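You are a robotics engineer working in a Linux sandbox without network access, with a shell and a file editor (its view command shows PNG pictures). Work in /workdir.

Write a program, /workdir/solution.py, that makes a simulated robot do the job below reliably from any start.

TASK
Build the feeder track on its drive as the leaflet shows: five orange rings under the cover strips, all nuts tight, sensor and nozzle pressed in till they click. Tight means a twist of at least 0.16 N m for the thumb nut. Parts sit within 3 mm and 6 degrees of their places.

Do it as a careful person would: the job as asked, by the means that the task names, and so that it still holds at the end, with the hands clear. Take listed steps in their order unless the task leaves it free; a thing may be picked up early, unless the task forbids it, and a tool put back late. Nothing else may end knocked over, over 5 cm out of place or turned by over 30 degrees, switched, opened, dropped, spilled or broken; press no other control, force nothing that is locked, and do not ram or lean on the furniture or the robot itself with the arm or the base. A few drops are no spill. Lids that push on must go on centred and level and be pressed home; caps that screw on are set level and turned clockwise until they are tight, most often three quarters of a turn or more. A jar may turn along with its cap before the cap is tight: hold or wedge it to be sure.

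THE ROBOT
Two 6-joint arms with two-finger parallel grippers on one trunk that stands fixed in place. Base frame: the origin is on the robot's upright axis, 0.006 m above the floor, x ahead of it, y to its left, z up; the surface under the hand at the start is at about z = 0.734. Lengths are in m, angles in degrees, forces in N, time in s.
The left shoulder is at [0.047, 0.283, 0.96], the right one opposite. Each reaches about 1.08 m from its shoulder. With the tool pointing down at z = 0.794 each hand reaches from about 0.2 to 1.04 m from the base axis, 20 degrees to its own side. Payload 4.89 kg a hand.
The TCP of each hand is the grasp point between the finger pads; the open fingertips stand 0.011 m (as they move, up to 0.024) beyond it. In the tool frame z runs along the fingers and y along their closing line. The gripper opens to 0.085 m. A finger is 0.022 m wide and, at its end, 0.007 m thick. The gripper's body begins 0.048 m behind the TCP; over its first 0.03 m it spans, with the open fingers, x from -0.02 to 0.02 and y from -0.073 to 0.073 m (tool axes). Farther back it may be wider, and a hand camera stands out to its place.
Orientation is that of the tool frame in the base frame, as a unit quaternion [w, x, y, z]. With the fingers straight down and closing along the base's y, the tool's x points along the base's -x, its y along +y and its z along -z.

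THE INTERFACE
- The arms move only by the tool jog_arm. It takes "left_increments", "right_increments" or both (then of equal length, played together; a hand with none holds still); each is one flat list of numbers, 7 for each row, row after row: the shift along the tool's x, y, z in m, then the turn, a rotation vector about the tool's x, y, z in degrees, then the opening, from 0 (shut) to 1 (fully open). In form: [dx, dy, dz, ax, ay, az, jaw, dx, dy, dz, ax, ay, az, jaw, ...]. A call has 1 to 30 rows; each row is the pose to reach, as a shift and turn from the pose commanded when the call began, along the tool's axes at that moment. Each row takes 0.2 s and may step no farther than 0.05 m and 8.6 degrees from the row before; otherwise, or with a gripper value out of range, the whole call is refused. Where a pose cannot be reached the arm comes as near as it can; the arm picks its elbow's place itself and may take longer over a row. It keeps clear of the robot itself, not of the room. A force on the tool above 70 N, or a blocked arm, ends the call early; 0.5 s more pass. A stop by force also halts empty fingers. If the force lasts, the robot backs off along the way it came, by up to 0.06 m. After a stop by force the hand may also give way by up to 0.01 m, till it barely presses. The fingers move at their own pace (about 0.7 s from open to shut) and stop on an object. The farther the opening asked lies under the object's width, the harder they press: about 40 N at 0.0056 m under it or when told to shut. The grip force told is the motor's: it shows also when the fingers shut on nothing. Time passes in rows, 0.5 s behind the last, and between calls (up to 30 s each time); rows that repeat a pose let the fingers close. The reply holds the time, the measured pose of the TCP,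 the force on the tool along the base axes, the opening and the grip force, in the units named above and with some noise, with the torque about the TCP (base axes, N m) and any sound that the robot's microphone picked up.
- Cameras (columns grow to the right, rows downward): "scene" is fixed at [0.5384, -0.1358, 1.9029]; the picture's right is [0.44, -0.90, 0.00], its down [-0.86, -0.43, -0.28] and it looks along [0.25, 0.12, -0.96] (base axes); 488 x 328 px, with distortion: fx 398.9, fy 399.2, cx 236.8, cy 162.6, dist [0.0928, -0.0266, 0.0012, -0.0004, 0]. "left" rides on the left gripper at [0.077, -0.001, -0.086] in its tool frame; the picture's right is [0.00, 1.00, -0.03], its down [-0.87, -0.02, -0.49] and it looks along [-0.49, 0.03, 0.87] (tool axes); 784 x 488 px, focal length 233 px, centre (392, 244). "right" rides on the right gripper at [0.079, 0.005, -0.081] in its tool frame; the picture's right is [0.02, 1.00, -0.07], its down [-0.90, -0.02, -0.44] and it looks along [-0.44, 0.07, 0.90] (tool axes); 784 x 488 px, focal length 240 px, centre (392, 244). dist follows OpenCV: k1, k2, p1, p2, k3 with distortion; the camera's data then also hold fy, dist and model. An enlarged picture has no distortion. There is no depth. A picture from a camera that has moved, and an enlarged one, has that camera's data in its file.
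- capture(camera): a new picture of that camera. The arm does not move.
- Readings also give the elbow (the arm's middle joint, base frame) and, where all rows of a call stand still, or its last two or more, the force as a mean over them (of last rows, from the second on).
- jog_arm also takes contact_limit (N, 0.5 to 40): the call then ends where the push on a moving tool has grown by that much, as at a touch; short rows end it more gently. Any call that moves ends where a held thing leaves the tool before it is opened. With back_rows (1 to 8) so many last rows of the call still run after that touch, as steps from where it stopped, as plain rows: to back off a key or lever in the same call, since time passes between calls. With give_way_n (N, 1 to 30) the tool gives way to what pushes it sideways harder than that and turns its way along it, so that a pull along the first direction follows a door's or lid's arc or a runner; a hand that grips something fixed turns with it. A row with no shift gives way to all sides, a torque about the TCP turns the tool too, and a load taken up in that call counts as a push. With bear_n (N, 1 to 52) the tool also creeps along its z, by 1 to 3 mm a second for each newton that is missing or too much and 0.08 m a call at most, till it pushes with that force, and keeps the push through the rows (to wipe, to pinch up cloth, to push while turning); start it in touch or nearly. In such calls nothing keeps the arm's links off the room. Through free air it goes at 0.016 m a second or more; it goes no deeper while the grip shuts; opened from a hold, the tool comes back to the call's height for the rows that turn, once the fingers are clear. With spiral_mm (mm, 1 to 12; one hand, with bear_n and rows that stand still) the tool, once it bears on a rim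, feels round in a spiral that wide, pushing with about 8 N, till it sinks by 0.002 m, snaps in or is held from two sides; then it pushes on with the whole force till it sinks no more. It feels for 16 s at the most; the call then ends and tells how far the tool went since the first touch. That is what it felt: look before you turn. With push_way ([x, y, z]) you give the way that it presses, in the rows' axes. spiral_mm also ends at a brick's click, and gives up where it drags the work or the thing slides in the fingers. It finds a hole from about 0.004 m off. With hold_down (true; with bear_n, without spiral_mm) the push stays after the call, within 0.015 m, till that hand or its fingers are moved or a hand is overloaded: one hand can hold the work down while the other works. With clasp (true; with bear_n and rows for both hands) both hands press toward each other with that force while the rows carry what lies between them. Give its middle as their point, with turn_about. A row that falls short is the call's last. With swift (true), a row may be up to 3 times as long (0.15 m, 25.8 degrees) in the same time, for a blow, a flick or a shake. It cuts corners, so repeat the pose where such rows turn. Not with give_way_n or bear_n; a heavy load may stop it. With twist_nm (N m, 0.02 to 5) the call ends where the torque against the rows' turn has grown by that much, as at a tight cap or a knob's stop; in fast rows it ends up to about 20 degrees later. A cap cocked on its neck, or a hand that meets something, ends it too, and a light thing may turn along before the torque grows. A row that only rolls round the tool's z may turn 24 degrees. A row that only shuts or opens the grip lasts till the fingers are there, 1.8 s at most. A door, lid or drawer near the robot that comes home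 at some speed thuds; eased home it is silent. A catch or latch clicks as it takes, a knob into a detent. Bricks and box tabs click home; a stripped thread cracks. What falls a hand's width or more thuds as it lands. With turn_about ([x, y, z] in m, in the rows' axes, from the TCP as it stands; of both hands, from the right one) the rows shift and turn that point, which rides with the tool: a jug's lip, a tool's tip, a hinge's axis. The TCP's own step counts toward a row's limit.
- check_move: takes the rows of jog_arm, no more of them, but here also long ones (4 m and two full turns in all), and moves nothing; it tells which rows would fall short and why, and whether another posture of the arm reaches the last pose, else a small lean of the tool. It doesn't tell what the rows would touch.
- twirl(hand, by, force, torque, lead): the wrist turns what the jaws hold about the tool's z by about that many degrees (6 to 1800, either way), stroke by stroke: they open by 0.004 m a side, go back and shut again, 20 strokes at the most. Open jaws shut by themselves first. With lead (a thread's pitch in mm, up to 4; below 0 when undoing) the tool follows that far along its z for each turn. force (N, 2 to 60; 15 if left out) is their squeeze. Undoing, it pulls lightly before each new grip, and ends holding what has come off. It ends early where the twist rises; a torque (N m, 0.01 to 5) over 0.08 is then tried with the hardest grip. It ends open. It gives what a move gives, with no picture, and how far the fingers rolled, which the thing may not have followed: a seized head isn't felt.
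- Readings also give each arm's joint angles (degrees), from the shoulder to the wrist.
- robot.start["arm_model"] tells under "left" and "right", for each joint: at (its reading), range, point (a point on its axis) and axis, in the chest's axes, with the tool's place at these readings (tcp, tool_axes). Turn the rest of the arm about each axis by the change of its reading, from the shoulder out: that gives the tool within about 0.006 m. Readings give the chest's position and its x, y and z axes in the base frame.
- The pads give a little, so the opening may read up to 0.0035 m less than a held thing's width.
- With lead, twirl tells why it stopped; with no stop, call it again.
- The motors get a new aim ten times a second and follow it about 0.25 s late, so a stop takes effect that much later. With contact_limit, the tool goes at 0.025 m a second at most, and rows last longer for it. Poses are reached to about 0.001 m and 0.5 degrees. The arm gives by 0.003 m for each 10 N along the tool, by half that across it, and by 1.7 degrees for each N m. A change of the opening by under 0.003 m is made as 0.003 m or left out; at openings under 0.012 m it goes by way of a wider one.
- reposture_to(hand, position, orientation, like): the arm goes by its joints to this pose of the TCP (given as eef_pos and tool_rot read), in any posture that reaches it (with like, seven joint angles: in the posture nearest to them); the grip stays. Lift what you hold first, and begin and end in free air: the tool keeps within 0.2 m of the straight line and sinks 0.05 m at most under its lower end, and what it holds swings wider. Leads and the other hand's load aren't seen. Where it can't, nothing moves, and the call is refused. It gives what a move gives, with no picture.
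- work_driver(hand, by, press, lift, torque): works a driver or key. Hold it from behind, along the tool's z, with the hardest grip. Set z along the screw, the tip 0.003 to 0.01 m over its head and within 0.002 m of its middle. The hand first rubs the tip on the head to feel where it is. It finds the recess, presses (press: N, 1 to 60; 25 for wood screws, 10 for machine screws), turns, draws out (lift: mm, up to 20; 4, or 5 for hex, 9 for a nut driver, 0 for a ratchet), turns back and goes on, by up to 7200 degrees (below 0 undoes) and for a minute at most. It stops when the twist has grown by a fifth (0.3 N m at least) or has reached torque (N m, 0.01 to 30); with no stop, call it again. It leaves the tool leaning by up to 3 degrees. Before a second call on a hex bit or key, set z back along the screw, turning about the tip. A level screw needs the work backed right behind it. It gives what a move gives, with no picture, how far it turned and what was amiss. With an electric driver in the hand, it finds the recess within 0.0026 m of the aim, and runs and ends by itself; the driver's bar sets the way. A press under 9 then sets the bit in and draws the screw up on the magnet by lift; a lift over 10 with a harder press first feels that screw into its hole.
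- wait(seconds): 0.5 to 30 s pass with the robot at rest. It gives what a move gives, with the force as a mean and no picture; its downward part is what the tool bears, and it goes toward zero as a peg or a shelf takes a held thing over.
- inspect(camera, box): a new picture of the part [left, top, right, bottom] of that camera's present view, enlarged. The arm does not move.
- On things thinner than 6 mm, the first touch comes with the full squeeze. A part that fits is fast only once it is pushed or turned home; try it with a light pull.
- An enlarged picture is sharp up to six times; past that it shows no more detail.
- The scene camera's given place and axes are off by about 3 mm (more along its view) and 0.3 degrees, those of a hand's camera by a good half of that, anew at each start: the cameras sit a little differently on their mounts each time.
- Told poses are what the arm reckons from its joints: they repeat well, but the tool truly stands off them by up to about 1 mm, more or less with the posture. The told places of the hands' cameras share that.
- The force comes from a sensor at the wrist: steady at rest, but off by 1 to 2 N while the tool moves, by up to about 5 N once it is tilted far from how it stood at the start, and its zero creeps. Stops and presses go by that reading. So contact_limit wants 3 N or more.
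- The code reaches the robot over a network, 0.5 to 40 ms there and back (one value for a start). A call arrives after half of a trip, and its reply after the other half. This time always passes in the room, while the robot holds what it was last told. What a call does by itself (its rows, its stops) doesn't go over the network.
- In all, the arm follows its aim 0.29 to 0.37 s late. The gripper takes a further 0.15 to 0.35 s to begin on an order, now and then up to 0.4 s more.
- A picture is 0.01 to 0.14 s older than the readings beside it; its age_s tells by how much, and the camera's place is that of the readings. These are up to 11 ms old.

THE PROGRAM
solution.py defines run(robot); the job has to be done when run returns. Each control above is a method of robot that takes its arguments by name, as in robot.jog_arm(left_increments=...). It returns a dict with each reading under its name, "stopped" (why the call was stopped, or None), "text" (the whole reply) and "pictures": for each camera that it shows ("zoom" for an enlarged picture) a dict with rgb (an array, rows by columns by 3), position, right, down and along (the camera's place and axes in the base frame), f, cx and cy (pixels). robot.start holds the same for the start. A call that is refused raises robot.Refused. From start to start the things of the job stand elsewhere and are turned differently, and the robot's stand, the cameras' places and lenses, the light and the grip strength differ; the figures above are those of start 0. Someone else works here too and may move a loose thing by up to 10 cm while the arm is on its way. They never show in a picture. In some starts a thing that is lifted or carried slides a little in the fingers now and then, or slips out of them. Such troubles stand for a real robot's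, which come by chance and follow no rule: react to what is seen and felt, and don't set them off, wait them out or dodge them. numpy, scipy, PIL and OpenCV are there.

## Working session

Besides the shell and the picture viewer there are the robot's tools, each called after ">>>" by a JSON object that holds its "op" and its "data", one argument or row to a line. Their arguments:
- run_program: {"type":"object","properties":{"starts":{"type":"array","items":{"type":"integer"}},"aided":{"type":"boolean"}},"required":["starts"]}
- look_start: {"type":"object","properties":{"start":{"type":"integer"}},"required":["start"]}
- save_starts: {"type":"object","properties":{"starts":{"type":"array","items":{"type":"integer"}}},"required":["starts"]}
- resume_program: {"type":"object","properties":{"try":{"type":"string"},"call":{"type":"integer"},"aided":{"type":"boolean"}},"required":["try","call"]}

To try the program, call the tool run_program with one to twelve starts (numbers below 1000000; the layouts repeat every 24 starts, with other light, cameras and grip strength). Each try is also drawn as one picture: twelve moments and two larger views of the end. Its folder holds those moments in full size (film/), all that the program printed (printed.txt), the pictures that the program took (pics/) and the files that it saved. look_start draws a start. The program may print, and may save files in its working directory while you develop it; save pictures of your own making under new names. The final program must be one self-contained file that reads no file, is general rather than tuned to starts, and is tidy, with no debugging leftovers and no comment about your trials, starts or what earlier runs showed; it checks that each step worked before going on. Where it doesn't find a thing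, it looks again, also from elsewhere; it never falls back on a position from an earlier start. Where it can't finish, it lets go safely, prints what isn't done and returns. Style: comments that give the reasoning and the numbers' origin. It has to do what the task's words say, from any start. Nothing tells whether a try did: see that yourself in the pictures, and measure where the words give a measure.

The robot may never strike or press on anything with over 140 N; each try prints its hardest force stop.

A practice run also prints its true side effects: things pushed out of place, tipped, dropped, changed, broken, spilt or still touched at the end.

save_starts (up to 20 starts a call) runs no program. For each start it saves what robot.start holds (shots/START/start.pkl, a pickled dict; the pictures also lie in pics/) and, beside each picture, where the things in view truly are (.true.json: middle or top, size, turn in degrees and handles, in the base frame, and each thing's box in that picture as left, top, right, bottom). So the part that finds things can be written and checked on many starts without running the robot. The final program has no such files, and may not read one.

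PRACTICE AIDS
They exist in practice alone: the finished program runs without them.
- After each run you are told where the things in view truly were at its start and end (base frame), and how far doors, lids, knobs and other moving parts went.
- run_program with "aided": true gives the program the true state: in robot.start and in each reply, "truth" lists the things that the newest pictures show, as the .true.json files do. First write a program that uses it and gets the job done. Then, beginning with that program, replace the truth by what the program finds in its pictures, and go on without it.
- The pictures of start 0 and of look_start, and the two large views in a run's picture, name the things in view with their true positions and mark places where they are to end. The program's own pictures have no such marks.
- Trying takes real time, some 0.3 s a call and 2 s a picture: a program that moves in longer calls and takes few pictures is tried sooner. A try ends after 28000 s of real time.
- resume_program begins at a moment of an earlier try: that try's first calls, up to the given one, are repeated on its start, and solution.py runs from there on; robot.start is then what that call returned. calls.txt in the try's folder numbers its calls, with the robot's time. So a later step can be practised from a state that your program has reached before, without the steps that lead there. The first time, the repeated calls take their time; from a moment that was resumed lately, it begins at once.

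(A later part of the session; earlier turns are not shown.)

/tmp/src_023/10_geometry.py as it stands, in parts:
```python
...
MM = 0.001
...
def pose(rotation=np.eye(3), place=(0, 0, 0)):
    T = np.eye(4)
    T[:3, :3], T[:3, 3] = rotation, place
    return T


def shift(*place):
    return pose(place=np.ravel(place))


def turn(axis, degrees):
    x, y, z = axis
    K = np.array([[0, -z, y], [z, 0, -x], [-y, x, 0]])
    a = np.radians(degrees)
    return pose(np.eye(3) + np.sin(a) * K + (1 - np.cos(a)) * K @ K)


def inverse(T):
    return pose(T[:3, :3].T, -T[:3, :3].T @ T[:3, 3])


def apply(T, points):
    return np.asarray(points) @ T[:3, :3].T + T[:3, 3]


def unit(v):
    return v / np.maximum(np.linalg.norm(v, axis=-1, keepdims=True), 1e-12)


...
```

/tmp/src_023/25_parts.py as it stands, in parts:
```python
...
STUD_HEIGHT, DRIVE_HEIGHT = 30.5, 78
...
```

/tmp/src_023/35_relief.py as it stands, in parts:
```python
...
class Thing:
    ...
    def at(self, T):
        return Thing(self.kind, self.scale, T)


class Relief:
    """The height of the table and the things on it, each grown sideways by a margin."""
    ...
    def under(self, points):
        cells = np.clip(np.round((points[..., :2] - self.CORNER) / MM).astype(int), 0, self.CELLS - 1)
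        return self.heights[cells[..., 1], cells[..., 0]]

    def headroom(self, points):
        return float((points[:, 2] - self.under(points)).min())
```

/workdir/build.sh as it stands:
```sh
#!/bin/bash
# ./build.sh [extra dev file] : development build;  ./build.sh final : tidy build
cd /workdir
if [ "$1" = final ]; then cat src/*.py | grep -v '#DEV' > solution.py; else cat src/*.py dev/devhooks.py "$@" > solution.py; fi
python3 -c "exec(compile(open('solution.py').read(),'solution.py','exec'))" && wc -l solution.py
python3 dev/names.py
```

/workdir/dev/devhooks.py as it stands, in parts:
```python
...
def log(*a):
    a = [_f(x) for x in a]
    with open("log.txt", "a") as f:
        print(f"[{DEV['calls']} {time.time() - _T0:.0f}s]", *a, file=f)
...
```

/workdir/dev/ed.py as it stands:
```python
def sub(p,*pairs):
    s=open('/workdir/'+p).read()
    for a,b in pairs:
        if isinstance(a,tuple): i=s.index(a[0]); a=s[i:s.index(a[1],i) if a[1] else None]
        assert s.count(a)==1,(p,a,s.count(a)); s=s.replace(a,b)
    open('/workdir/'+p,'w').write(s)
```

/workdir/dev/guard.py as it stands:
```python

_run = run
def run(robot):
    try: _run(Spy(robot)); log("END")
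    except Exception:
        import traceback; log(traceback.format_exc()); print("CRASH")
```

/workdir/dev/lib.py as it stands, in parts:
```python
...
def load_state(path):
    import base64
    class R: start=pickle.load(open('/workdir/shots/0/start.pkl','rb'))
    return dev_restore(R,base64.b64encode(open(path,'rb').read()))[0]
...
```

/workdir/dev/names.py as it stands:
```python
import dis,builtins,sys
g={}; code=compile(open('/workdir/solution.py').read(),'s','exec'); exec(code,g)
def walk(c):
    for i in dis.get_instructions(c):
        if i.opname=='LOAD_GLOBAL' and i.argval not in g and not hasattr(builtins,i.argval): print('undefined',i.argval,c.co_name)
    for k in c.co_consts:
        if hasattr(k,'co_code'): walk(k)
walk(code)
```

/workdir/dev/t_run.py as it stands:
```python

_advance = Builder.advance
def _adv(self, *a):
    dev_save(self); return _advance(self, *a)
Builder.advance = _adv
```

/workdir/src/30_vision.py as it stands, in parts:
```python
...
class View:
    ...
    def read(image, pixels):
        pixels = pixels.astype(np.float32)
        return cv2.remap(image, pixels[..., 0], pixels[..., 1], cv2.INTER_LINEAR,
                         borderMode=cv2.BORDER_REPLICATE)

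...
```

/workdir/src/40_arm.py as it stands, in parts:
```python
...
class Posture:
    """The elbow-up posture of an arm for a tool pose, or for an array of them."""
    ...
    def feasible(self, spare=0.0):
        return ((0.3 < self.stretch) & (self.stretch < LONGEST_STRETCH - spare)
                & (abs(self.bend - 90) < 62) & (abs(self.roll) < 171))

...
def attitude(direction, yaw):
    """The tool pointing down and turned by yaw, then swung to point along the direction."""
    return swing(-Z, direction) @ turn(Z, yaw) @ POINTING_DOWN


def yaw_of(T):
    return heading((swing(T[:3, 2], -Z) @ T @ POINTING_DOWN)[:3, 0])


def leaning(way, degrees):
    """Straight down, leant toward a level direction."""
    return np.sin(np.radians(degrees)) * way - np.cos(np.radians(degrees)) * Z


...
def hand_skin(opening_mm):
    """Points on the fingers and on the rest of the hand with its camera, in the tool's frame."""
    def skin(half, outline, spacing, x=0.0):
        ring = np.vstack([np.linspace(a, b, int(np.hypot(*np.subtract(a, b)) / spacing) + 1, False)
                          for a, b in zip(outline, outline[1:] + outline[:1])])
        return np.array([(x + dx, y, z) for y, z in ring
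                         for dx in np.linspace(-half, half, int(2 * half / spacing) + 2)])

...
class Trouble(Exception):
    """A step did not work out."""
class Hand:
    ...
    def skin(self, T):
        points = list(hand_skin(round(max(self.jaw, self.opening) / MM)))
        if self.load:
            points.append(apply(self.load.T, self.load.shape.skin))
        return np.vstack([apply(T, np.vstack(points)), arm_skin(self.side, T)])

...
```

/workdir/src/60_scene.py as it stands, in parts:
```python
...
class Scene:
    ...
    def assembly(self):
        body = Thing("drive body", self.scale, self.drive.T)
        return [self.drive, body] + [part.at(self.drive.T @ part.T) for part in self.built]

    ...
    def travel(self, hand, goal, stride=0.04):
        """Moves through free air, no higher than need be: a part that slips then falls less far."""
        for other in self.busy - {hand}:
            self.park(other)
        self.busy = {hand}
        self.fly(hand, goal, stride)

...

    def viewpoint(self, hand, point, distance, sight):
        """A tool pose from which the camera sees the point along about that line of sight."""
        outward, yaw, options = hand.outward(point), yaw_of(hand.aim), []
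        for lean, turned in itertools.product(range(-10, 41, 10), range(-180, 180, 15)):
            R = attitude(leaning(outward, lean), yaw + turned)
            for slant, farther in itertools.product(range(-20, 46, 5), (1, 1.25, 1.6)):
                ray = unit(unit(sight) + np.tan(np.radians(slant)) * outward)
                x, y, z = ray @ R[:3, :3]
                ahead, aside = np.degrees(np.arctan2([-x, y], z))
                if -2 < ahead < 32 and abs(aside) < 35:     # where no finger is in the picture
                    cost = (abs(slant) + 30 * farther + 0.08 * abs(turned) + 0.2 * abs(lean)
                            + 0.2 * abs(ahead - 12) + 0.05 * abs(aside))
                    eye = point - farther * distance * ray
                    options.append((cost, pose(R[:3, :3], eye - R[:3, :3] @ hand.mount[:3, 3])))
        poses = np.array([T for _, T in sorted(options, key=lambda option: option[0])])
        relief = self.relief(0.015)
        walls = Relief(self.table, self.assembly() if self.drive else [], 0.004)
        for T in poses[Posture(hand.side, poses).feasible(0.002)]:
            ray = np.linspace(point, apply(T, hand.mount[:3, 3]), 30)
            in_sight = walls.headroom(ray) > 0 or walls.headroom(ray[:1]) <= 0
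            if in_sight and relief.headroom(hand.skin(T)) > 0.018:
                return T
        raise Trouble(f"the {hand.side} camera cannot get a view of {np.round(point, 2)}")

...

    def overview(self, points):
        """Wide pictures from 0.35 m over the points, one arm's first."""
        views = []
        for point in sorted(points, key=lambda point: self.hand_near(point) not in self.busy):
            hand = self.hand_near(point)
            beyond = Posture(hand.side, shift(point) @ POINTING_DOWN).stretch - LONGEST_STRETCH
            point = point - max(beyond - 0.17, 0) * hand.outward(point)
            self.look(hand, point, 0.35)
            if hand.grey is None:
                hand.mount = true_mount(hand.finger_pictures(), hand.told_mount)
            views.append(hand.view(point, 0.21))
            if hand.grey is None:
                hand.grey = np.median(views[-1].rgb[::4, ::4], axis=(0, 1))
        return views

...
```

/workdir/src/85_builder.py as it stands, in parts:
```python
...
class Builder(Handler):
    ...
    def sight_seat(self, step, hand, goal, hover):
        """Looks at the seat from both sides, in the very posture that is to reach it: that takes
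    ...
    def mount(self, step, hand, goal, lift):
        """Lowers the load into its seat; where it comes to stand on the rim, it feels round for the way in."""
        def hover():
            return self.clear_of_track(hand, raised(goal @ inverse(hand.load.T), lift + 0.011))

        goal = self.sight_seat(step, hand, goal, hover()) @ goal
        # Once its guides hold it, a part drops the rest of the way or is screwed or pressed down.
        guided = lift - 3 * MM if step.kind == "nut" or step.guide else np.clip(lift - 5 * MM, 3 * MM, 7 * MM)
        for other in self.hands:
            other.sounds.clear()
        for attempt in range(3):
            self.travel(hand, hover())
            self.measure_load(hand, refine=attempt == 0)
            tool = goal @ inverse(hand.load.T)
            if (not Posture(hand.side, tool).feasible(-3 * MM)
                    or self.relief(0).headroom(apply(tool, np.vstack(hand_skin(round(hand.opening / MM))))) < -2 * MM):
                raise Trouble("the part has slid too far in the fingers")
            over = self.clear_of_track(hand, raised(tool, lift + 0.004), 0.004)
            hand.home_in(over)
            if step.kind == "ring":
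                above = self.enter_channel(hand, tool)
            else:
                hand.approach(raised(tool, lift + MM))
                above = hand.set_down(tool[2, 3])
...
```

View /tmp/a.png

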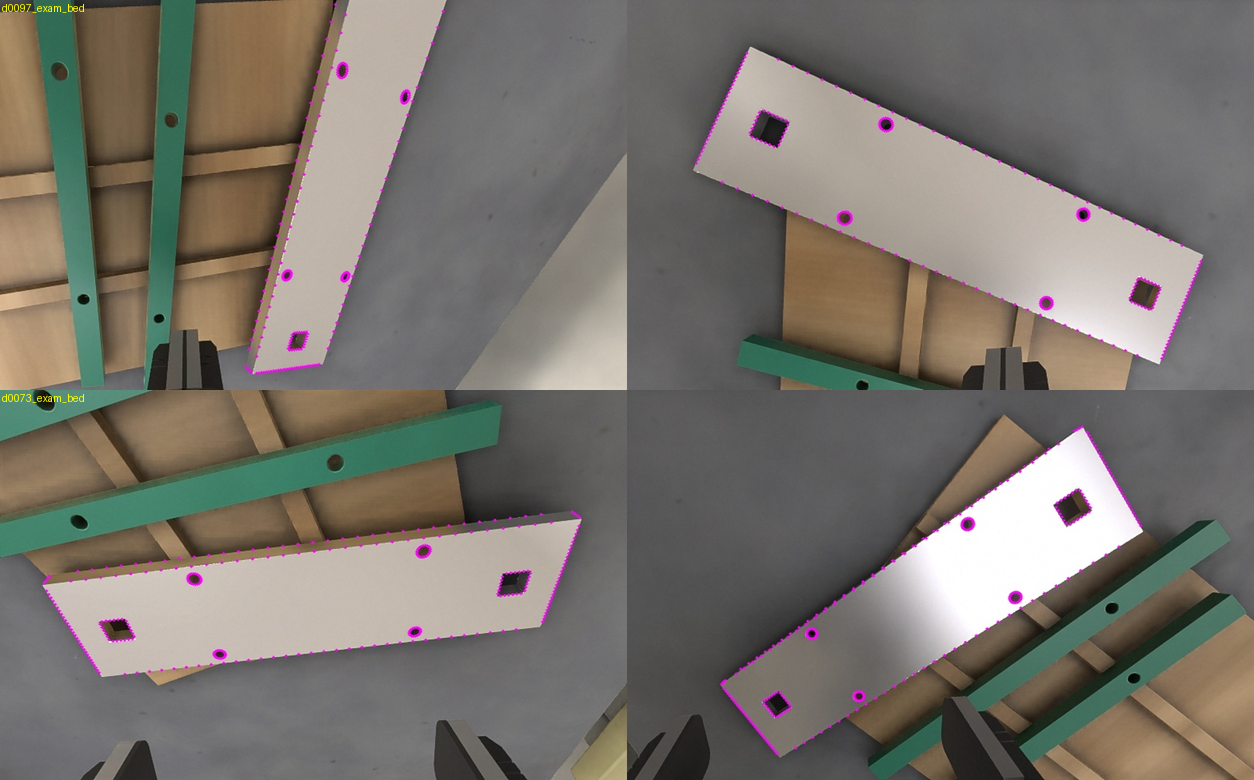

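```bash
cd /workdir && dev/lg 023_start57 484 506 | cut -c1-130; dev/rp 023_start57 491 496; dev/lg 023_start48 385 412 | cut -c1-130; dev/lg 023_start49 700 725 | cut -c1-150; dev/lg 023_start53 152 170 | cut -c1-150
```

```text
484  examine nut [0.8745] [0.1 -0.3 -0.7] tilt 1.4 (far)
484  misfit 0.4947 -0.0953 0.0
484  === step 13 thumb nut 2
489  examine nut [0.8622] [0. 1.2 0. ] tilt 0.4 err [0.4 -0.3 -0.3] tilt 0
489  plan right True 19.7992 20.0 20.0023
492  hover 0.7297 err [0.6 -0.6 1.2] tilt 0
496  gripped 0.01 0.0296 0.0226 [4.9 1.9 -0.1] [2.75 0.44 -9.57][0.2 -0.01 0.5 ]
496  TROUBLE the fingers did not get hold of the part
497  === step 13 thumb nut 2
501  examine nut [0.8446] [0.1 0.8 -0.1] tilt 1.3 err [-0.5 -1. 1. ] tilt 0
501  plan right True 9.8849 12.0 12.0033
503  hover 0.8039 err [-0.5 -0.9 0.9] tilt 0
506  gripped 0.0005 0.0232 0.0226 [-0.7 0.9 0.7] [0.21 0.33 0.27][0.07 0.05 -0.14]
491 {} | 962.6; right: [0.9597,-0.0042,0.7986]; q: [-0.072,0.893,0.416,0.157]; F: [-0.7,0.6,0.4]; M: [-0.1,-0.07,-0.01]; w: 0.0301; g: 0.0
493 {} | 964.3; right: [0.9576,-0.002,0.7881]; q: [-0.073,0.891,0.421,0.156]; F: [-0.8,0.4,0.3]; M: [-0.07,-0.09,0.0]; w: 0.0301; g: 0.1
494 {'contact_limit': 4} | 966.1; right: [0.958,-0.0023,0.7773]; q: [-0.073,0.891,0.42,0.155]; F: [1.1,0.1,0.1]; M: [-0.08,0.03,0.01]; w: 0.0296; g: 0.1; stopped in row 6: changed by as much as was asked
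495 {'contact_limit': 4} | 967.4; right: [0.9572,-0.0032,0.7756]; q: [-0.076,0.893,0.415,0.153]; F: [2.7,0.4,-0.5]; M: [-0.09,0.07,-0.05]; w: 0.0296; g: 0.0; stopped in row 4: changed by as much as was asked
496 {'contact_limit': 4} | 968.5; right: [0.9575,-0.0032,0.776]; q: [-0.076,0.893,0.415,0.156]; F: [4.9,1.9,-0.1]; M: [-0.14,0.26,-0.19]; w: 0.0296; g: 0.1; stopped in row 3: changed by as much as was asked
385  examine ring [0.9287] [-0.3 0.5 0.2] tilt 0.5 err [-0.4 0. -0.1] tilt 0
385  misfit 0.3496 -0.0544 0.0
385  === step 7 ring 4
389  examine ring [0.9039] [0.6 0.1 -0.9] tilt 0.2 err [-0.7 0.8 -0.1] tilt 0
389  plan right True 5.9069 0.0 0.0028
391  hover 0.823 err [-0.7 0.9 -0.1] tilt 0
397  gripped 0.0006 0.0291 0.0295 [1.2 0.4 0.6] [-0.54 0.4 0.02][0.24 -0.24 -0.28]
402  track 0.6744 [-0.58 -0.46 -0.35][-0. -0. -0.04]
404  load 0.7438 0.7438 [0.3 -0.03 0.2 ] [-0.1 -0.3 0. ] err [-0.6 -0.1 0.1] tilt 0
404  TROUBLE the part has slid too far in the fingers
406  put down 0.0006 [827.01 -311.03 748.74][0.36 -0.06 -69.68]
408  === step 7 ring 4
412  examine ring [0.9126] [0.1 -0.2 0.2] tilt 0.2 err [-0.3 -0.1 0.2] tilt 0
412  plan right True 5.9069 0.0 0.0028
700  === step 16 nozzle
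704  examine nozzle [0.7612] [0.3 0.4 -0.2] tilt 0.3 err [0.7 0. 0.5] tilt 1
704  misfit 0.2695 -0.1731 0.0
704  === step 17 sensor
708  examine sensor [0.0001, 0.0, 0.0001] [6. -6. 9.] tilt 15.0 (far)
717  found sensor [1.01]
717  look_for sensor 1.0058 [0.9274 0.0363 0.7402] from [0.9458 -0.0622 0.7346] err [0.4 0.3 -1.8] tilt 94
717  TROUBLE the part was not where it had been
718  === step 17 sensor
723  examine sensor [0.7242] [0. -0.3 1.6] tilt 93.0 err [0.4 -0. -0.2] tilt 94
723  plan left False 100.2598 10.019 1.0
725  hover 0.6472 err [0.4 -0.1 -0.1] tilt 94
152  examine rail [0.8783] [-0.1 0.5 0.4] tilt 0.9 err [0.2 0.6 -0.2] tilt 0
152  misfit 0.3208 0.1539 0.169
152  === step 3 stop block
156  examine stop [0.3358, 0.3359, 0.2654] [0.6 -1.5 -0.9] tilt 0.3 (far)
165  found stop [1.04]
165  look_for stop 1.0371 [0.7333 -0.1138 0.7581] from [0.6921 -0.0388 0.7474] err [0.3 0.2 0.1] tilt 90
165  TROUBLE the part was not where it had been
166  === step 3 stop block
170  examine stop [0.8793] [-0. -0.2 -0. ] tilt 89.6 err [0.3 0. 0.1] tilt 90
170  plan left False 104.8738 0.0 0.0
```

```bash
cd /workdir && python3 - <<'E'
exec(open('/workdir/dev/ed.py').read())
sub('src/85_builder.py',
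('''        goal = self.sight_seat(step, hand, goal, hover()) @ goal
''','''        change = self.sight_seat(step, hand, goal, hover())
        goal, track = change @ goal, Relief(self.table, [part.at(change @ part.T) for part in self.assembly()], 0)
'''),
('or self.relief(0).headroom(','or track.headroom('))
sub('src/60_scene.py',
(('    def viewpoint','    def overview'),'''    def viewpoints(self, hand, point, distance, sight):
        """Tool poses from which the camera sees the point along about that line of sight, best first."""
        outward, yaw, options = hand.outward(point), yaw_of(hand.aim), []
        for lean, turned in itertools.product(range(-10, 41, 10), range(-180, 180, 15)):
            R = attitude(leaning(outward, lean), yaw + turned)
            for slant, farther in itertools.product(range(-20, 46, 5), (1, 1.25, 1.6)):
                ray = unit(unit(sight) + np.tan(np.radians(slant)) * outward)
                x, y, z = ray @ R[:3, :3]
                ahead, aside = np.degrees(np.arctan2([-x, y], z))
                if -2 < ahead < 32 and abs(aside) < 35:     # where no finger is in the picture
                    cost = (abs(slant) + 30 * farther + 0.08 * abs(turned) + 0.2 * abs(lean)
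                            + 0.2 * abs(ahead - 12) + 0.05 * abs(aside))
                    eye = point - farther * distance * ray
                    options.append((cost, pose(R[:3, :3], eye - R[:3, :3] @ hand.mount[:3, 3])))
        poses = np.array([T for _, T in sorted(options, key=lambda option: option[0])])
        return poses[Posture(hand.side, poses).feasible(0.002)]

    def look(self, hand, point, distance, sight=-Z):
        """Brings the camera to bear on a point; from another side, if the drive hides it."""
        relief, walls = self.relief(0.015), Relief(self.table, self.assembly() if self.drive else [], 0.004)
        for degrees in (0, 50, -50, 100, -100, 180):
            for T in self.viewpoints(hand, point, distance, apply(turn(Z, degrees), sight)):
                ray = np.linspace(point, apply(T, hand.mount[:3, 3]), 30)
                in_sight = walls.headroom(ray) > 0 or walls.headroom(ray[:1]) <= 0
                if in_sight and relief.headroom(hand.skin(T)) > 0.018:
                    return self.travel(hand, T)
        raise Trouble(f"the {hand.side} camera cannot get a view of {np.round(point, 2)}")

'''),
('''            point = point - max(beyond''','''            point = np.asarray(point) - max(beyond'''))
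E
grep -n "viewpoint" src/*.py dev/*.py; cat > /tmp/t.py <<'E'
exec(open('/workdir/dev/lib.py').read())
sc=load_state('/workdir/runs/023_start57/state_0484.pkl')
q=[-0.073,0.891,0.42,0.155]; T=pose(Rotation.from_quat([*q[1:],q[0]]).as_matrix(),[0.958,-0.0023,0.7773])
nut=min((t for t in sc.loose if t.kind=='nut'),key=lambda t:np.linalg.norm(t.middle-T[:3,3]))
print(nut.middle, sc.table)
r=sc.relief(0,nut)
for nm,P in zip('fb',hand_skin(30)):
    W=apply(T,P); h=W[:,2]-r.under(W); print(nm,h.min(),P[h.argmin()])
print(apply(inverse(T),nut.middle))
sc=load_state('/workdir/runs/023_start51/state_0395.pkl')
q=[0.103,-0.656,0.735,0.141]; T=pose(Rotation.from_quat([*q[1:],q[0]]).as_matrix(),[0.9344,-0.178,0.7948])
r=sc.relief(0)
for nm,P in zip('fb',hand_skin(12)):
    W=apply(T,P); h=W[:,2]-r.under(W); print(nm,h.min(),P[h.argmin()])
E
python3 /tmp/t.py; python3 dev/mont.py /tmp/a.png 2 0.8 runs/023_start57/d0492_hover_nut.jpg runs/023_start57/d0503_hover_nut.jpg
```

```text
src/60_scene.py:86:    def viewpoints(self, hand, point, distance, sight):
src/60_scene.py:107:            for T in self.viewpoints(hand, point, distance, apply(turn(Z, degrees), sight)):
[0.9614 0.0015 0.7437] 0.7362073006923286
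f 0.014891614457503755 [-0.011  -0.0225  0.0239]
b -0.003553915402820129 [-0.014  -0.065  -0.0666]
[-0.0066  0.0002  0.0333]
f 0.018159398178619557 [0.011  0.006  0.0247]
b -0.000588367259914957 [ 0.0047  0.0498 -0.0432]
```

View /tmp/a.png

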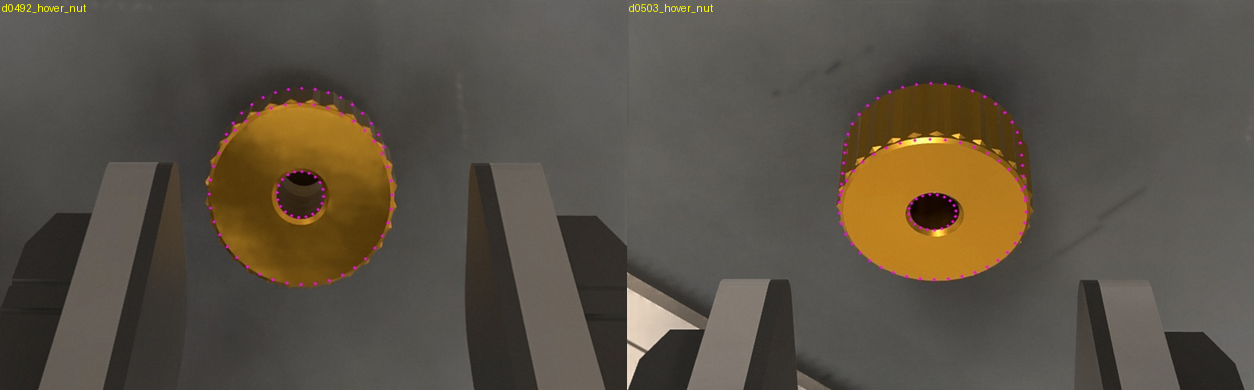

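```bash
cd /workdir && cat > dev/t_aim.py <<'E'

_sight = Builder.sight_seat
_rng = np.random.default_rng(int(time.time()))
def _s(self, step, *a):
    change = _sight(self, step, *a)
    if step.kind != "ring" and _rng.random() < 0.5:
        off = apply(turn(Z, _rng.uniform(0, 360)), X * (2.4 if step.entry == STUD_HEIGHT else 1.8) * MM)
        log("AIM ERROR", off / MM)
        change = shift(off) @ change
    return change
Builder.sight_seat = _s
E
./build.sh dev/t_run.py dev/t_aim.py dev/guard.py
```

```text
2305 solution.py
```

>>> {"op": "run_program", "data": {
  "starts": [51,52,54,55,58,59,28,35],
  "aided": true
}}

```text
start 51: the program ran to its end; ended at 1693 s after 818 calls; force stops 0; side effects: none; picture: runs/026_start51/film.png
truly, at the start (base frame, m): track bed middle [0.992, 0.073, 0.765], turned -96.0 degrees; guide rail middle [0.921, 0.08, 0.766], turned -96.0 degrees; cover strip middle [0.925, -0.169, 0.755], turned 84.0 degrees; guide rail middle [0.875, 0.085, 0.766], turned -96.0 degrees; cover strip middle [0.762, -0.154, 0.755], turned 116.0 degrees; stop block middle [0.729, -0.648, 0.761], turned 123.0 degrees; air block middle [0.962, -0.269, 0.761], turned -16.0 degrees; trial ring middle [0.833, -0.348, 0.763], turned -102.0 degrees; trial ring middle [0.823, -0.393, 0.763], turned -102.0 degrees; trial ring middle [0.813, -0.439, 0.763], turned -102.0 degrees; trial ring middle [0.804, -0.484, 0.763], turned -102.0 degrees; trial ring middle [0.794, -0.529, 0.763], turned -102.0 degrees; queue sensor middle [0.636, -0.364, 0.754], turned 171.0 degrees; blast nozzle middle [0.758, -0.358, 0.754], turned 118.0 degrees; thumb nut middle [1.01, -0.243, 0.755], turned -54.0 degrees; thumb nut middle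 [0.666, -0.317, 0.755], turned 99.0 degrees
truly, at the end (base frame, m): track bed middle [0.854, -0.2, 0.825], turned -103.0 degrees; guide rail middle [0.876, -0.206, 0.833], turned -103.0 degrees; cover strip middle [0.874, -0.205, 0.846], turned 77.0 degrees; guide rail middle [0.832, -0.195, 0.833], turned -103.0 degrees; cover strip middle [0.834, -0.196, 0.846], turned -103.0 degrees; stop block middle [0.833, -0.288, 0.836], turned -103.0 degrees; air block middle [0.876, -0.112, 0.836], turned 77.0 degrees; trial ring middle [0.839, -0.263, 0.833], turned -114.0 degrees; trial ring middle [0.847, -0.232, 0.833], turned -114.0 degrees; trial ring middle [0.854, -0.201, 0.833], turned -114.0 degrees; trial ring middle [0.861, -0.169, 0.833], turned -114.0 degrees; trial ring middle [0.869, -0.138, 0.833], turned -113.0 degrees; queue sensor middle [0.833, -0.288, 0.858], turned 17.0 degrees; blast nozzle middle [0.876, -0.112, 0.856], turned 19.0 degrees; thumb nut middle [0.865, -0.253, 0.849], turned 129.0 degrees; thumb nut middle [0.887, -0.159, 0.849], turned -28.0 degrees
The feeder track is built.

start 52: the program ran to its end; ended at 2190 s after 1065 calls; force stops 0; side effects: none; picture: runs/026_start52/film.png
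truly, at the start (base frame, m): track bed middle [1.008, 0.333, 0.754], turned 93.0 degrees; guide rail middle [0.946, 0.292, 0.755], turned 99.0 degrees; cover strip middle [0.68, 0.098, 0.746], turned 81.0 degrees; guide rail middle [0.9, 0.298, 0.755], turned 102.0 degrees; cover strip middle [0.743, 0.295, 0.754], turned 166.0 degrees; stop block middle [0.655, -0.369, 0.753], turned -103.0 degrees; air block middle [0.932, -0.107, 0.753], turned 124.0 degrees; trial ring middle [0.772, -0.278, 0.754], turned 92.0 degrees; trial ring middle [0.767, -0.333, 0.754], turned 92.0 degrees; trial ring middle [0.778, -0.38, 0.754], turned 85.0 degrees; trial ring middle [0.763, -0.425, 0.754], turned 91.0 degrees; trial ring middle [0.782, -0.476, 0.754], turned 82.0 degrees; queue sensor middle [0.606, -0.516, 0.745], turned -139.0 degrees; blast nozzle middle [0.597, -0.365, 0.745], turned 117.0 degrees; thumb nut middle [0.647, -0.232, 0.746], turned -98.0 degrees; thumb nut middle [0.73, 0.071, 0.746], turned -17.0 degrees
truly, at the end (base frame, m): track bed middle [0.805, -0.057, 0.824], turned 87.0 degrees; guide rail middle [0.83, -0.057, 0.833], turned -93.0 degrees; cover strip middle [0.827, -0.058, 0.848], turned 87.0 degrees; guide rail middle [0.78, -0.056, 0.833], turned -93.0 degrees; cover strip middle [0.782, -0.056, 0.848], turned -92.0 degrees; stop block middle [0.801, -0.157, 0.836], turned 87.0 degrees; air block middle [0.809, 0.044, 0.836], turned -93.0 degrees; trial ring middle [0.802, -0.128, 0.832], turned 93.0 degrees; trial ring middle [0.803, -0.092, 0.832], turned 86.0 degrees; trial ring middle [0.805, -0.056, 0.832], turned 87.0 degrees; trial ring middle [0.807, -0.02, 0.832], turned 87.0 degrees; trial ring middle [0.808, 0.015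, 0.832], turned 84.0 degrees; queue sensor middle [0.801, -0.157, 0.86], turned 32.0 degrees; blast nozzle middle [0.809, 0.044, 0.858], turned -153.0 degrees; thumb nut middle [0.778, -0.109, 0.85], turned 124.0 degrees; thumb nut middle [0.828, -0.111, 0.85], turned -51.0 degrees
rail 1: a part slipped out of the fingers
ring 1: a part slipped out of the fingers
air block: a part slipped out of the fingers
thumb nut 2: a part slipped out of the fingers
thumb nut 2: a part slipped out of the fingers
thumb nut 2: a part slipped out of the fingers
thumb nut 3: a part slipped out of the fingers
nozzle: a part slipped out of the fingers
nozzle: a part slipped out of the fingers
The feeder track is built.

start 54: the program ran to its end; ended at 2184 s after 943 calls; force stops 0; side effects: none; picture: runs/026_start54/film.png
truly, at the start (base frame, m): track bed middle [0.903, 0.412, 0.76], turned -78.0 degrees; guide rail middle [0.819, 0.381, 0.761], turned -76.0 degrees; cover strip middle [0.654, 0.478, 0.76], turned -38.0 degrees; guide rail middle [0.753, 0.406, 0.761], turned -99.0 degrees; cover strip middle [0.653, 0.271, 0.755], turned 41.0 degrees; stop block middle [0.754, -0.121, 0.758], turned 6.0 degrees; air block middle [1.028, -0.31, 0.758], turned -164.0 degrees; trial ring middle [0.901, -0.065, 0.761], turned 107.0 degrees; trial ring middle [0.902, -0.117, 0.761], turned -98.0 degrees; trial ring middle [0.906, -0.171, 0.761], turned -105.0 degrees; trial ring middle [0.914, -0.225, 0.761], turned 103.0 degrees; trial ring middle [0.913, -0.279, 0.761], turned 89.0 degrees; queue sensor middle [0.754, -0.049, 0.751], turned -69.0 degrees; blast nozzle middle [0.967, 0.102, 0.751], turned 82.0 degrees; thumb nut middle [0.745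, 0.004, 0.752], turned 77.0 degrees; thumb nut middle [0.823, -0.285, 0.752], turned 55.0 degrees
truly, at the end (base frame, m): track bed middle [0.874, 0.111, 0.822], turned 99.0 degrees; guide rail middle [0.896, 0.114, 0.831], turned 99.0 degrees; cover strip middle [0.854, 0.108, 0.844], turned -81.0 degrees; guide rail middle [0.852, 0.107, 0.831], turned 99.0 degrees; cover strip middle [0.895, 0.115, 0.844], turned 99.0 degrees; stop block middle [0.889, 0.021, 0.833], turned 99.0 degrees; air block middle [0.86, 0.2, 0.833], turned -81.0 degrees; trial ring middle [0.885, 0.047, 0.83], turned 172.0 degrees; trial ring middle [0.88, 0.08, 0.83], turned -86.0 degrees; trial ring middle [0.874, 0.111, 0.83], turned 80.0 degrees; trial ring middle [0.869, 0.143, 0.83], turned 110.0 degrees; trial ring middle [0.864, 0.175, 0.83], turned 100.0 degrees; queue sensor middle [0.889, 0.021, 0.855], turned 39.0 degrees; blast nozzle middle [0.86, 0.2, 0.853], turned 21.0 degrees; thumb nut middle [0.904, 0.067, 0.846], turned -12.0 degrees; thumb nut middle [0.845, 0.155, 0.846], turned 17.0 degrees
ring 3: a part slipped out of the fingers
sensor: the part was not where it had been
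The feeder track is built.

start 55: the program ran to its end; ended at 1715 s after 800 calls; force stops 0; side effects: none; picture: runs/026_start55/film.png
truly, at the start (base frame, m): track bed middle [0.961, 0.266, 0.757], turned 99.0 degrees; guide rail middle [0.88, 0.262, 0.758], turned 83.0 degrees; cover strip middle [0.761, 0.026, 0.748], turned 77.0 degrees; guide rail middle [0.813, 0.279, 0.758], turned 73.0 degrees; cover strip middle [0.75, 0.358, 0.757], turned 112.0 degrees; stop block middle [0.845, -0.555, 0.754], turned 96.0 degrees; air block middle [0.764, -0.12, 0.754], turned -33.0 degrees; trial ring middle [0.858, -0.241, 0.757], turned 90.0 degrees; trial ring middle [0.854, -0.287, 0.757], turned 107.0 degrees; trial ring middle [0.846, -0.336, 0.757], turned 80.0 degrees; trial ring middle [0.841, -0.391, 0.757], turned 75.0 degrees; trial ring middle [0.84, -0.436, 0.757], turned 90.0 degrees; queue sensor middle [0.96, -0.047, 0.747], turned 60.0 degrees; blast nozzle middle [0.656, -0.175, 0.747], turned 98.0 degrees; thumb nut middle [0.722, -0.417, 0.748], turned 49.0 degrees; thumb nut middle [0.779, -0.344, 0.748], turned -26.0 degrees
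truly, at the end (base frame, m): track bed middle [0.843, -0.065, 0.817], turned 92.0 degrees; guide rail middle [0.865, -0.064, 0.825], turned 92.0 degrees; cover strip middle [0.823, -0.066, 0.837], turned -88.0 degrees; guide rail middle [0.821, -0.066, 0.825], turned -88.0 degrees; cover strip middle [0.863, -0.064, 0.837], turned 92.0 degrees; stop block middle [0.846, -0.154, 0.827], turned 92.0 degrees; air block middle [0.84, 0.023, 0.827], turned 92.0 degrees; trial ring middle [0.845, -0.128, 0.824], turned 92.0 degrees; trial ring middle [0.844, -0.096, 0.824], turned 108.0 degrees; trial ring middle [0.843, -0.065, 0.824], turned 85.0 degrees; trial ring middle [0.842, -0.034, 0.824], turned 79.0 degrees; trial ring middle [0.841, -0.004, 0.824], turned 90.0 degrees; queue sensor middle [0.846, -0.154, 0.848], turned 52.0 degrees; blast nozzle middle [0.84, 0.023, 0.846], turned 42.0 degrees; thumb nut middle [0.824, -0.113, 0.84], turned -162.0 degrees; thumb nut middle [0.863, -0.017, 0.84], turned -50.0 degrees
cover strip 1: the part has been moved
cover strip 2: the part was not where it had been
The feeder track is built.

start 58: the program ran to its end; ended at 1909 s after 866 calls; force stops 0; side effects: none; picture: runs/026_start58/film.png
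truly, at the start (base frame, m): track bed middle [0.93, 0.378, 0.754], turned -91.0 degrees; guide rail middle [0.872, 0.388, 0.754], turned 88.0 degrees; cover strip middle [0.663, 0.242, 0.749], turned 75.0 degrees; guide rail middle [0.808, 0.407, 0.754], turned 88.0 degrees; cover strip middle [0.737, 0.257, 0.75], turned -86.0 degrees; stop block middle [0.743, 0.129, 0.752], turned -34.0 degrees; air block middle [1.02, 0.166, 0.752], turned -88.0 degrees; trial ring middle [0.879, -0.051, 0.753], turned 94.0 degrees; trial ring middle [0.864, -0.099, 0.753], turned 93.0 degrees; trial ring middle [0.881, -0.155, 0.753], turned 96.0 degrees; trial ring middle [0.877, -0.215, 0.753], turned 165.0 degrees; trial ring middle [0.879, -0.265, 0.753], turned 92.0 degrees; queue sensor middle [0.712, -0.204, 0.745], turned 146.0 degrees; blast nozzle middle [0.718, -0.327, 0.744], turned -41.0 degrees; thumb nut middle [0.805, 0.028, 0.745], turned 21.0 degrees; thumb nut middle [0.665, 0.043, 0.745], turned -99.0 degrees
truly, at the end (base frame, m): track bed middle [0.858, 0.126, 0.824], turned -84.0 degrees; guide rail middle [0.883, 0.129, 0.833], turned -84.0 degrees; cover strip middle [0.836, 0.124, 0.847], turned -85.0 degrees; guide rail middle [0.833, 0.124, 0.833], turned -84.0 degrees; cover strip middle [0.88, 0.129, 0.847], turned 95.0 degrees; stop block middle [0.868, 0.026, 0.836], turned -84.0 degrees; air block middle [0.848, 0.227, 0.836], turned 96.0 degrees; trial ring middle [0.865, 0.055, 0.832], turned 80.0 degrees; trial ring middle [0.862, 0.09, 0.832], turned 36.0 degrees; trial ring middle [0.857, 0.127, 0.832], turned 97.0 degrees; trial ring middle [0.855, 0.162, 0.832], turned 167.0 degrees; trial ring middle [0.85, 0.196, 0.832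], turned 96.0 degrees; queue sensor middle [0.868, 0.026, 0.86], turned 155.0 degrees; blast nozzle middle [0.848, 0.227, 0.858], turned 155.0 degrees; thumb nut middle [0.888, 0.075, 0.85], turned 117.0 degrees; thumb nut middle [0.878, 0.182, 0.85], turned -105.0 degrees
air block: the part was not where it had been
cover strip 2: a part slipped out of the fingers
The feeder track is built.

start 59: the program ran to its end; ended at 1859 s after 837 calls; force stops 0; side effects: none; picture: runs/026_start59/film.png
truly, at the start (base frame, m): track bed middle [1.01, 0.229, 0.759], turned 100.0 degrees; guide rail middle [0.939, 0.2, 0.759], turned 99.0 degrees; cover strip middle [0.675, 0.263, 0.75], turned 71.0 degrees; guide rail middle [0.903, 0.214, 0.759], turned 93.0 degrees; cover strip middle [0.82, 0.18, 0.764], turned 133.0 degrees; stop block middle [0.766, -0.011, 0.756], turned 41.0 degrees; air block middle [0.62, -0.378, 0.756], turned -47.0 degrees; trial ring middle [0.835, -0.254, 0.758], turned -114.0 degrees; trial ring middle [0.83, -0.311, 0.758], turned 83.0 degrees; trial ring middle [0.818, -0.366, 0.758], turned 100.0 degrees; trial ring middle [0.816, -0.412, 0.758], turned -83.0 degrees; trial ring middle [0.811, -0.467, 0.758], turned 88.0 degrees; queue sensor middle [0.737, -0.258, 0.749], turned -123.0 degrees; blast nozzle middle [1.015, -0.399, 0.749], turned 90.0 degrees; thumb nut middle [0.632, -0.318, 0.749], turned 8.0 degrees; thumb nut middle [0.68, -0.474, 0.749], turned -41.0 degrees
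truly, at the end (base frame, m): track bed middle [0.847, -0.05, 0.822], turned 87.0 degrees; guide rail middle [0.87, -0.051, 0.83], turned 87.0 degrees; cover strip middle [0.827, -0.049, 0.843], turned -93.0 degrees; guide rail middle [0.825, -0.049, 0.83], turned -93.0 degrees; cover strip middle [0.868, -0.051, 0.843], turned 87.0 degrees; stop block middle [0.843, -0.142, 0.832], turned -93.0 degrees; air block middle [0.851, 0.042, 0.832], turned -93.0 degrees; trial ring middle [0.844, -0.115, 0.829], turned -120.0 degrees; trial ring middle [0.846, -0.083, 0.829], turned 84.0 degrees; trial ring middle [0.847, -0.049, 0.829], turned 95.0 degrees; trial ring middle [0.849, -0.017, 0.829], turned -89.0 degrees; trial ring middle [0.85, 0.015, 0.829], turned 89.0 degrees; queue sensor middle [0.843, -0.142, 0.855], turned 30.0 degrees; blast nozzle middle [0.851, 0.042, 0.853], turned -6.0 degrees; thumb nut middle [0.872, -0.002, 0.846], turned 35.0 degrees; thumb nut middle [0.822, -0.098, 0.846], turned -40.0 degrees
thumb nut 1: a part slipped out of the fingers
nozzle: the part has been moved
nozzle: the part was not where it had been
The feeder track is built.

start 28: the program ran to its end; ended at 1783 s after 846 calls; force stops 0; side effects: none; picture: runs/026_start28/film.png
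truly, at the start (base frame, m): track bed middle [1.008, 0.333, 0.754], turned 93.0 degrees; guide rail middle [0.946, 0.292, 0.755], turned 99.0 degrees; cover strip middle [0.68, 0.098, 0.746], turned 81.0 degrees; guide rail middle [0.9, 0.298, 0.755], turned 102.0 degrees; cover strip middle [0.743, 0.295, 0.754], turned 166.0 degrees; stop block middle [0.655, -0.369, 0.753], turned -103.0 degrees; air block middle [0.932, -0.107, 0.753], turned 124.0 degrees; trial ring middle [0.772, -0.278, 0.754], turned 92.0 degrees; trial ring middle [0.768, -0.333, 0.754], turned 92.0 degrees; trial ring middle [0.778, -0.38, 0.754], turned 85.0 degrees; trial ring middle [0.763, -0.424, 0.754], turned 91.0 degrees; trial ring middle [0.782, -0.476, 0.754], turned 82.0 degrees; queue sensor middle [0.607, -0.516, 0.745], turned -139.0 degrees; blast nozzle middle [0.597, -0.365, 0.745], turned 117.0 degrees; thumb nut middle [0.647, -0.232, 0.746], turned -98.0 degrees; thumb nut middle [0.73, 0.071, 0.746], turned -17.0 degrees
truly, at the end (base frame, m): track bed middle [0.805, -0.056, 0.824], turned 88.0 degrees; guide rail middle [0.78, -0.055, 0.833], turned -92.0 degrees; cover strip middle [0.828, -0.058, 0.848], turned 88.0 degrees; guide rail middle [0.83, -0.057, 0.833], turned -92.0 degrees; cover strip middle [0.783, -0.056, 0.848], turned -92.0 degrees; stop block middle [0.801, -0.156, 0.836], turned 88.0 degrees; air block middle [0.809, 0.044, 0.836], turned -92.0 degrees; trial ring middle [0.802, -0.127, 0.832], turned 87.0 degrees; trial ring middle [0.803, -0.092, 0.832], turned 87.0 degrees; trial ring middle [0.804, -0.057, 0.832], turned 87.0 degrees; trial ring middle [0.806, -0.022, 0.832], turned 87.0 degrees; trial ring middle [0.807, 0.015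, 0.832], turned 83.0 degrees; queue sensor middle [0.801, -0.156, 0.86], turned 119.0 degrees; blast nozzle middle [0.809, 0.044, 0.858], turned 107.0 degrees; thumb nut middle [0.832, -0.004, 0.85], turned 76.0 degrees; thumb nut middle [0.828, -0.111, 0.85], turned -63.0 degrees
stop block: a part slipped out of the fingers
thumb nut 3: a part slipped out of the fingers
thumb nut 4: a part slipped out of the fingers
The feeder track is built.

start 35: the program ran to its end; ended at 2778 s after 1195 calls; force stops 0; side effects: none; picture: runs/026_start35/film.png
truly, at the start (base frame, m): track bed middle [1.01, 0.229, 0.759], turned 100.0 degrees; guide rail middle [0.939, 0.201, 0.759], turned 99.0 degrees; cover strip middle [0.675, 0.263, 0.75], turned 71.0 degrees; guide rail middle [0.903, 0.214, 0.759], turned 93.0 degrees; cover strip middle [0.82, 0.18, 0.764], turned 133.0 degrees; stop block middle [0.766, -0.011, 0.756], turned 41.0 degrees; air block middle [0.62, -0.377, 0.756], turned -47.0 degrees; trial ring middle [0.835, -0.253, 0.758], turned -114.0 degrees; trial ring middle [0.83, -0.311, 0.758], turned 83.0 degrees; trial ring middle [0.818, -0.366, 0.758], turned 100.0 degrees; trial ring middle [0.816, -0.412, 0.758], turned -83.0 degrees; trial ring middle [0.811, -0.467, 0.758], turned 88.0 degrees; queue sensor middle [0.737, -0.257, 0.749], turned -123.0 degrees; blast nozzle middle [1.015, -0.399, 0.749], turned 90.0 degrees; thumb nut middle [0.632, -0.318, 0.749], turned 8.0 degrees; thumb nut middle [0.68, -0.474, 0.749], turned -41.0 degrees
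truly, at the end (base frame, m): track bed middle [0.848, -0.049, 0.822], turned 87.0 degrees; guide rail middle [0.87, -0.05, 0.83], turned 87.0 degrees; cover strip middle [0.827, -0.049, 0.843], turned -93.0 degrees; guide rail middle [0.825, -0.048, 0.83], turned -93.0 degrees; cover strip middle [0.868, -0.051, 0.843], turned 87.0 degrees; stop block middle [0.843, -0.141, 0.832], turned 87.0 degrees; air block middle [0.852, 0.043, 0.832], turned -92.0 degrees; trial ring middle [0.845, -0.114, 0.829], turned -126.0 degrees; trial ring middle [0.846, -0.082, 0.829], turned 84.0 degrees; trial ring middle [0.848, -0.049, 0.829], turned 95.0 degrees; trial ring middle [0.849, -0.016, 0.829], turned -94.0 degrees; trial ring middle [0.851, 0.017, 0.829], turned 88.0 degrees; queue sensor middle [0.737, -0.257, 0.749], turned -123.0 degrees; blast nozzle middle [1.088, -0.382, 0.749], turned 90.0 degrees; thumb nut middle [0.872, -0.002, 0.846], turned 38.0 degrees; thumb nut middle [0.822, -0.098, 0.846], turned -39.0 degrees
thumb nut 2: the nut does not get tight
nozzle: the part was not where it had been
nozzle: the part was not where it had been
nozzle: the part was not where it had been
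nozzle: the part was not where it had been
nozzle: the part was not where it had been
nozzle: the part was not where it had been
nozzle: the part was not where it had been
nozzle: the part was not where it had been
Given up, as too many tries have failed. Not done: nozzle, sensor
```

```bash
cd /workdir; grep -n "TROUBLE" runs/026_start35/log.txt | cut -c1-60 | head -4; dev/lg 026_start35 830 1200 "examine|look_for|found|TROU" | head -40
```

```text
230:[542 1201s] TROUBLE the nut does not get tight
310:[776 1826s] TROUBLE the part was not where it had been
321:[828 1933s] TROUBLE the part was not where it had been
330:[882 2019s] TROUBLE the part was not where it had been
834  examine nozzle [0.0, 0.0, 0.0] [4.6 -3.5 5.9] tilt 0.0 (far)
842  found nozzle []
842  found nozzle []
842  found nozzle []
882  found nozzle [0.18]
882  found nozzle [0.38]
882  found nozzle [0.39]
882  TROUBLE the part was not where it had been
892  found nozzle [0.04]
892  found nozzle []
892  found nozzle [0.35]
929  found nozzle []
929  found nozzle []
929  found nozzle [0.63]
929  look_for nozzle 0.6329 [0.8639 0.0137 0.8555] from [0.8465 -0.0493 0.7413] (far)
934  examine nozzle [0.2716, 0.1829, 0.2604] [-1.5 -2.7 -3.2] tilt 89.9 (far)
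943  found nozzle []
943  found nozzle [0.41]
943  found nozzle []
980  found nozzle []
980  found nozzle []
980  found nozzle []
980  look_for nozzle 0.4142 [0.8154 -0.1041 0.8232] from [0.8639 0.0137 0.7413] (far)
980  TROUBLE the part was not where it had been
986  examine nozzle [0.1402, 0.2233, 0.2572] [1.8 -4.3 1. ] tilt 76.0 (far)
995  found nozzle [0.36]
995  found nozzle []
995  found nozzle [0.4]
1032  found nozzle []
1032  found nozzle []
1032  found nozzle [0.4]
1032  look_for nozzle 0.4032 [0.8497 -0.0954 0.866 ] from [0.8154 -0.1041 0.7413] (far)
1032  TROUBLE the part was not where it had been
1038  examine nozzle [0.2078, 0.1896, 0.0918] [0.1 -3.2 -14.3] tilt 92.0 (far)
1047  found nozzle []
1047  found nozzle []
1047  found nozzle []
1084  found nozzle [0.4]
1084  found nozzle []
1084  found nozzle []
```

```bash
cd /workdir && grep -h -c "AIM ERROR" runs/026_*/log.txt | tr '\n' ' '; for f in runs/026_*/log.txt; do awk '/=== step/{s=$6" "$7" "$8} /spiral/{sp=substr($0,index($0,"hand):")+7,28)} /lowered/{if(sp!="")print FILENAME, $1, s, $4, sp; sp=""}' $f; done | sed 's/runs.026_start//; s/.log.txt//' | awk '{printf "%s; ", $0}' | sed 's/it sank and bears again, or /ok/g'; echo; grep -h ARRIVAL runs/026_*/log.txt | head
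```

```text
7 7 7 7 3 5 5 3 28 [154 rail 2  -0.1472 ok; 28 [219 stop block  -0.2502 ok; 28 [376 air block  -1.1183 ok; 28 [826 sensor   3.5978 850s]   spiral None; 35 [142 rail 2  -0.6205 ok; 35 [171 stop block  -0.4221 ok; 35 [329 air block  -0.6217 ok; 35 [388 cover strip 2 -0.2074 ok; 35 [490 thumb nut 2 4.214 ok; 35 [605 thumb nut 3 4.9589 ok; 51 [162 rail 1  0.8033 ok; 51 [207 rail 2  -0.1118 ok; 51 [234 stop block  0.4519 ok; 51 [393 air block  -0.7296 ok; 51 [679 thumb nut 4 3.6126 ok; 51 [760 nozzle   5.4162 686s]   spiral None; 52 [195 rail 2  0.8797 ok; 52 [222 stop block  0.7398 ok; 52 [490 cover strip 1 -0.1483 ok; 52 [521 cover strip 2 0.8642 ok; 54 [117 rail 1  1.0483 ok; 54 [170 stop block  -0.8419 ok; 54 [452 air block  -0.1659 ok; 55 [346 air block  -0.8514 ok; 55 [451 thumb nut 1 3.2568 ok; 55 [650 thumb nut 4 3.8726 ok; 55 [777 sensor   1.2337 ok; 58 [172 stop block  -0.1058 ok; 58 [420 air block  -0.3593 ok; 59 [84 bed   0.4657 ok; 59 [379 cover strip 2 -0.1134 ok; 59 [504 thumb nut 2 5.4779 ok; 
[12 13s] ARRIVAL [0.0023, 0.5251]
[13 15s] ARRIVAL [0.0035, 0.4428]
[15 17s] ARRIVAL [0.0027, 0.4862]
[16 19s] ARRIVAL [0.0022, 0.1507]
[40 66s] ARRIVAL [0.0025, 0.3737]
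[788 1853s] ARRIVAL [0.0028, 0.3843]
[940 2139s] ARRIVAL [0.0024, 0.3706]
[988 2239s] ARRIVAL [0.0023, 0.6189]
[181 496s] ARRIVAL [0.0021, 0.5731]
[818 1849s] ARRIVAL [0.0021, 0.3801]
```

```bash
cd /workdir && dev/lg 026_start35 715 830 "examine|look_for|found|TROU|hover|plan"; ls runs/026_start35/map*; python3 - <<'E'
from PIL import Image
import glob
f=sorted(glob.glob('/workdir/runs/026_start35/map_*.png'))
im=Image.open(f[1]); print(im.size); im.resize((im.width*3//2,im.height*3//2)).save('/tmp/a.png')
E
```

```text
725  examine nut [0.8661] [-0.6 -0.4 0.3] tilt 1.5 (far)
731  examine nozzle [0, 0, 0] [-1.7 3. 1.4] tilt 0.0 (far)
739  found nozzle []
739  found nozzle []
739  found nozzle []
776  found nozzle [0.21]
776  found nozzle [0.37]
776  found nozzle [0.45]
776  look_for nozzle 0.4513 [0.8595 0.0094 0.8706] from [1.0136 -0.3978 0.7413] (far)
776  TROUBLE the part was not where it had been
782  examine nozzle [0.2532, 0.0, 0.167] [7.2 -4. -20.8] tilt 93.6 (far)
791  found nozzle []
791  found nozzle []
791  found nozzle []
828  found nozzle [0.41]
828  found nozzle []
828  found nozzle []
828  look_for nozzle 0.4091 [1.2409 -0.4118 0.7584] from [0.8595 0.0094 0.7413] (far)
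828  TROUBLE the part was not where it had been
runs/026_start35/map.png
runs/026_start35/map_0739.png
runs/026_start35/map_0776.png
runs/026_start35/map_0791.png
runs/026_start35/map_0828.png
runs/026_start35/map_0842.png
runs/026_start35/map_0882.png
runs/026_start35/map_0892.png
runs/026_start35/map_0929.png
runs/026_start35/map_0943.png
runs/026_start35/map_0980.png
runs/026_start35/map_0995.png
runs/026_start35/map_1032.png
runs/026_start35/map_1047.png
runs/026_start35/map_1084.png
runs/026_start35/map_1100.png
runs/026_start35/map_1140.png
runs/026_start35/map_1155.png
runs/026_start35/map_1192.png
(830, 395)
```

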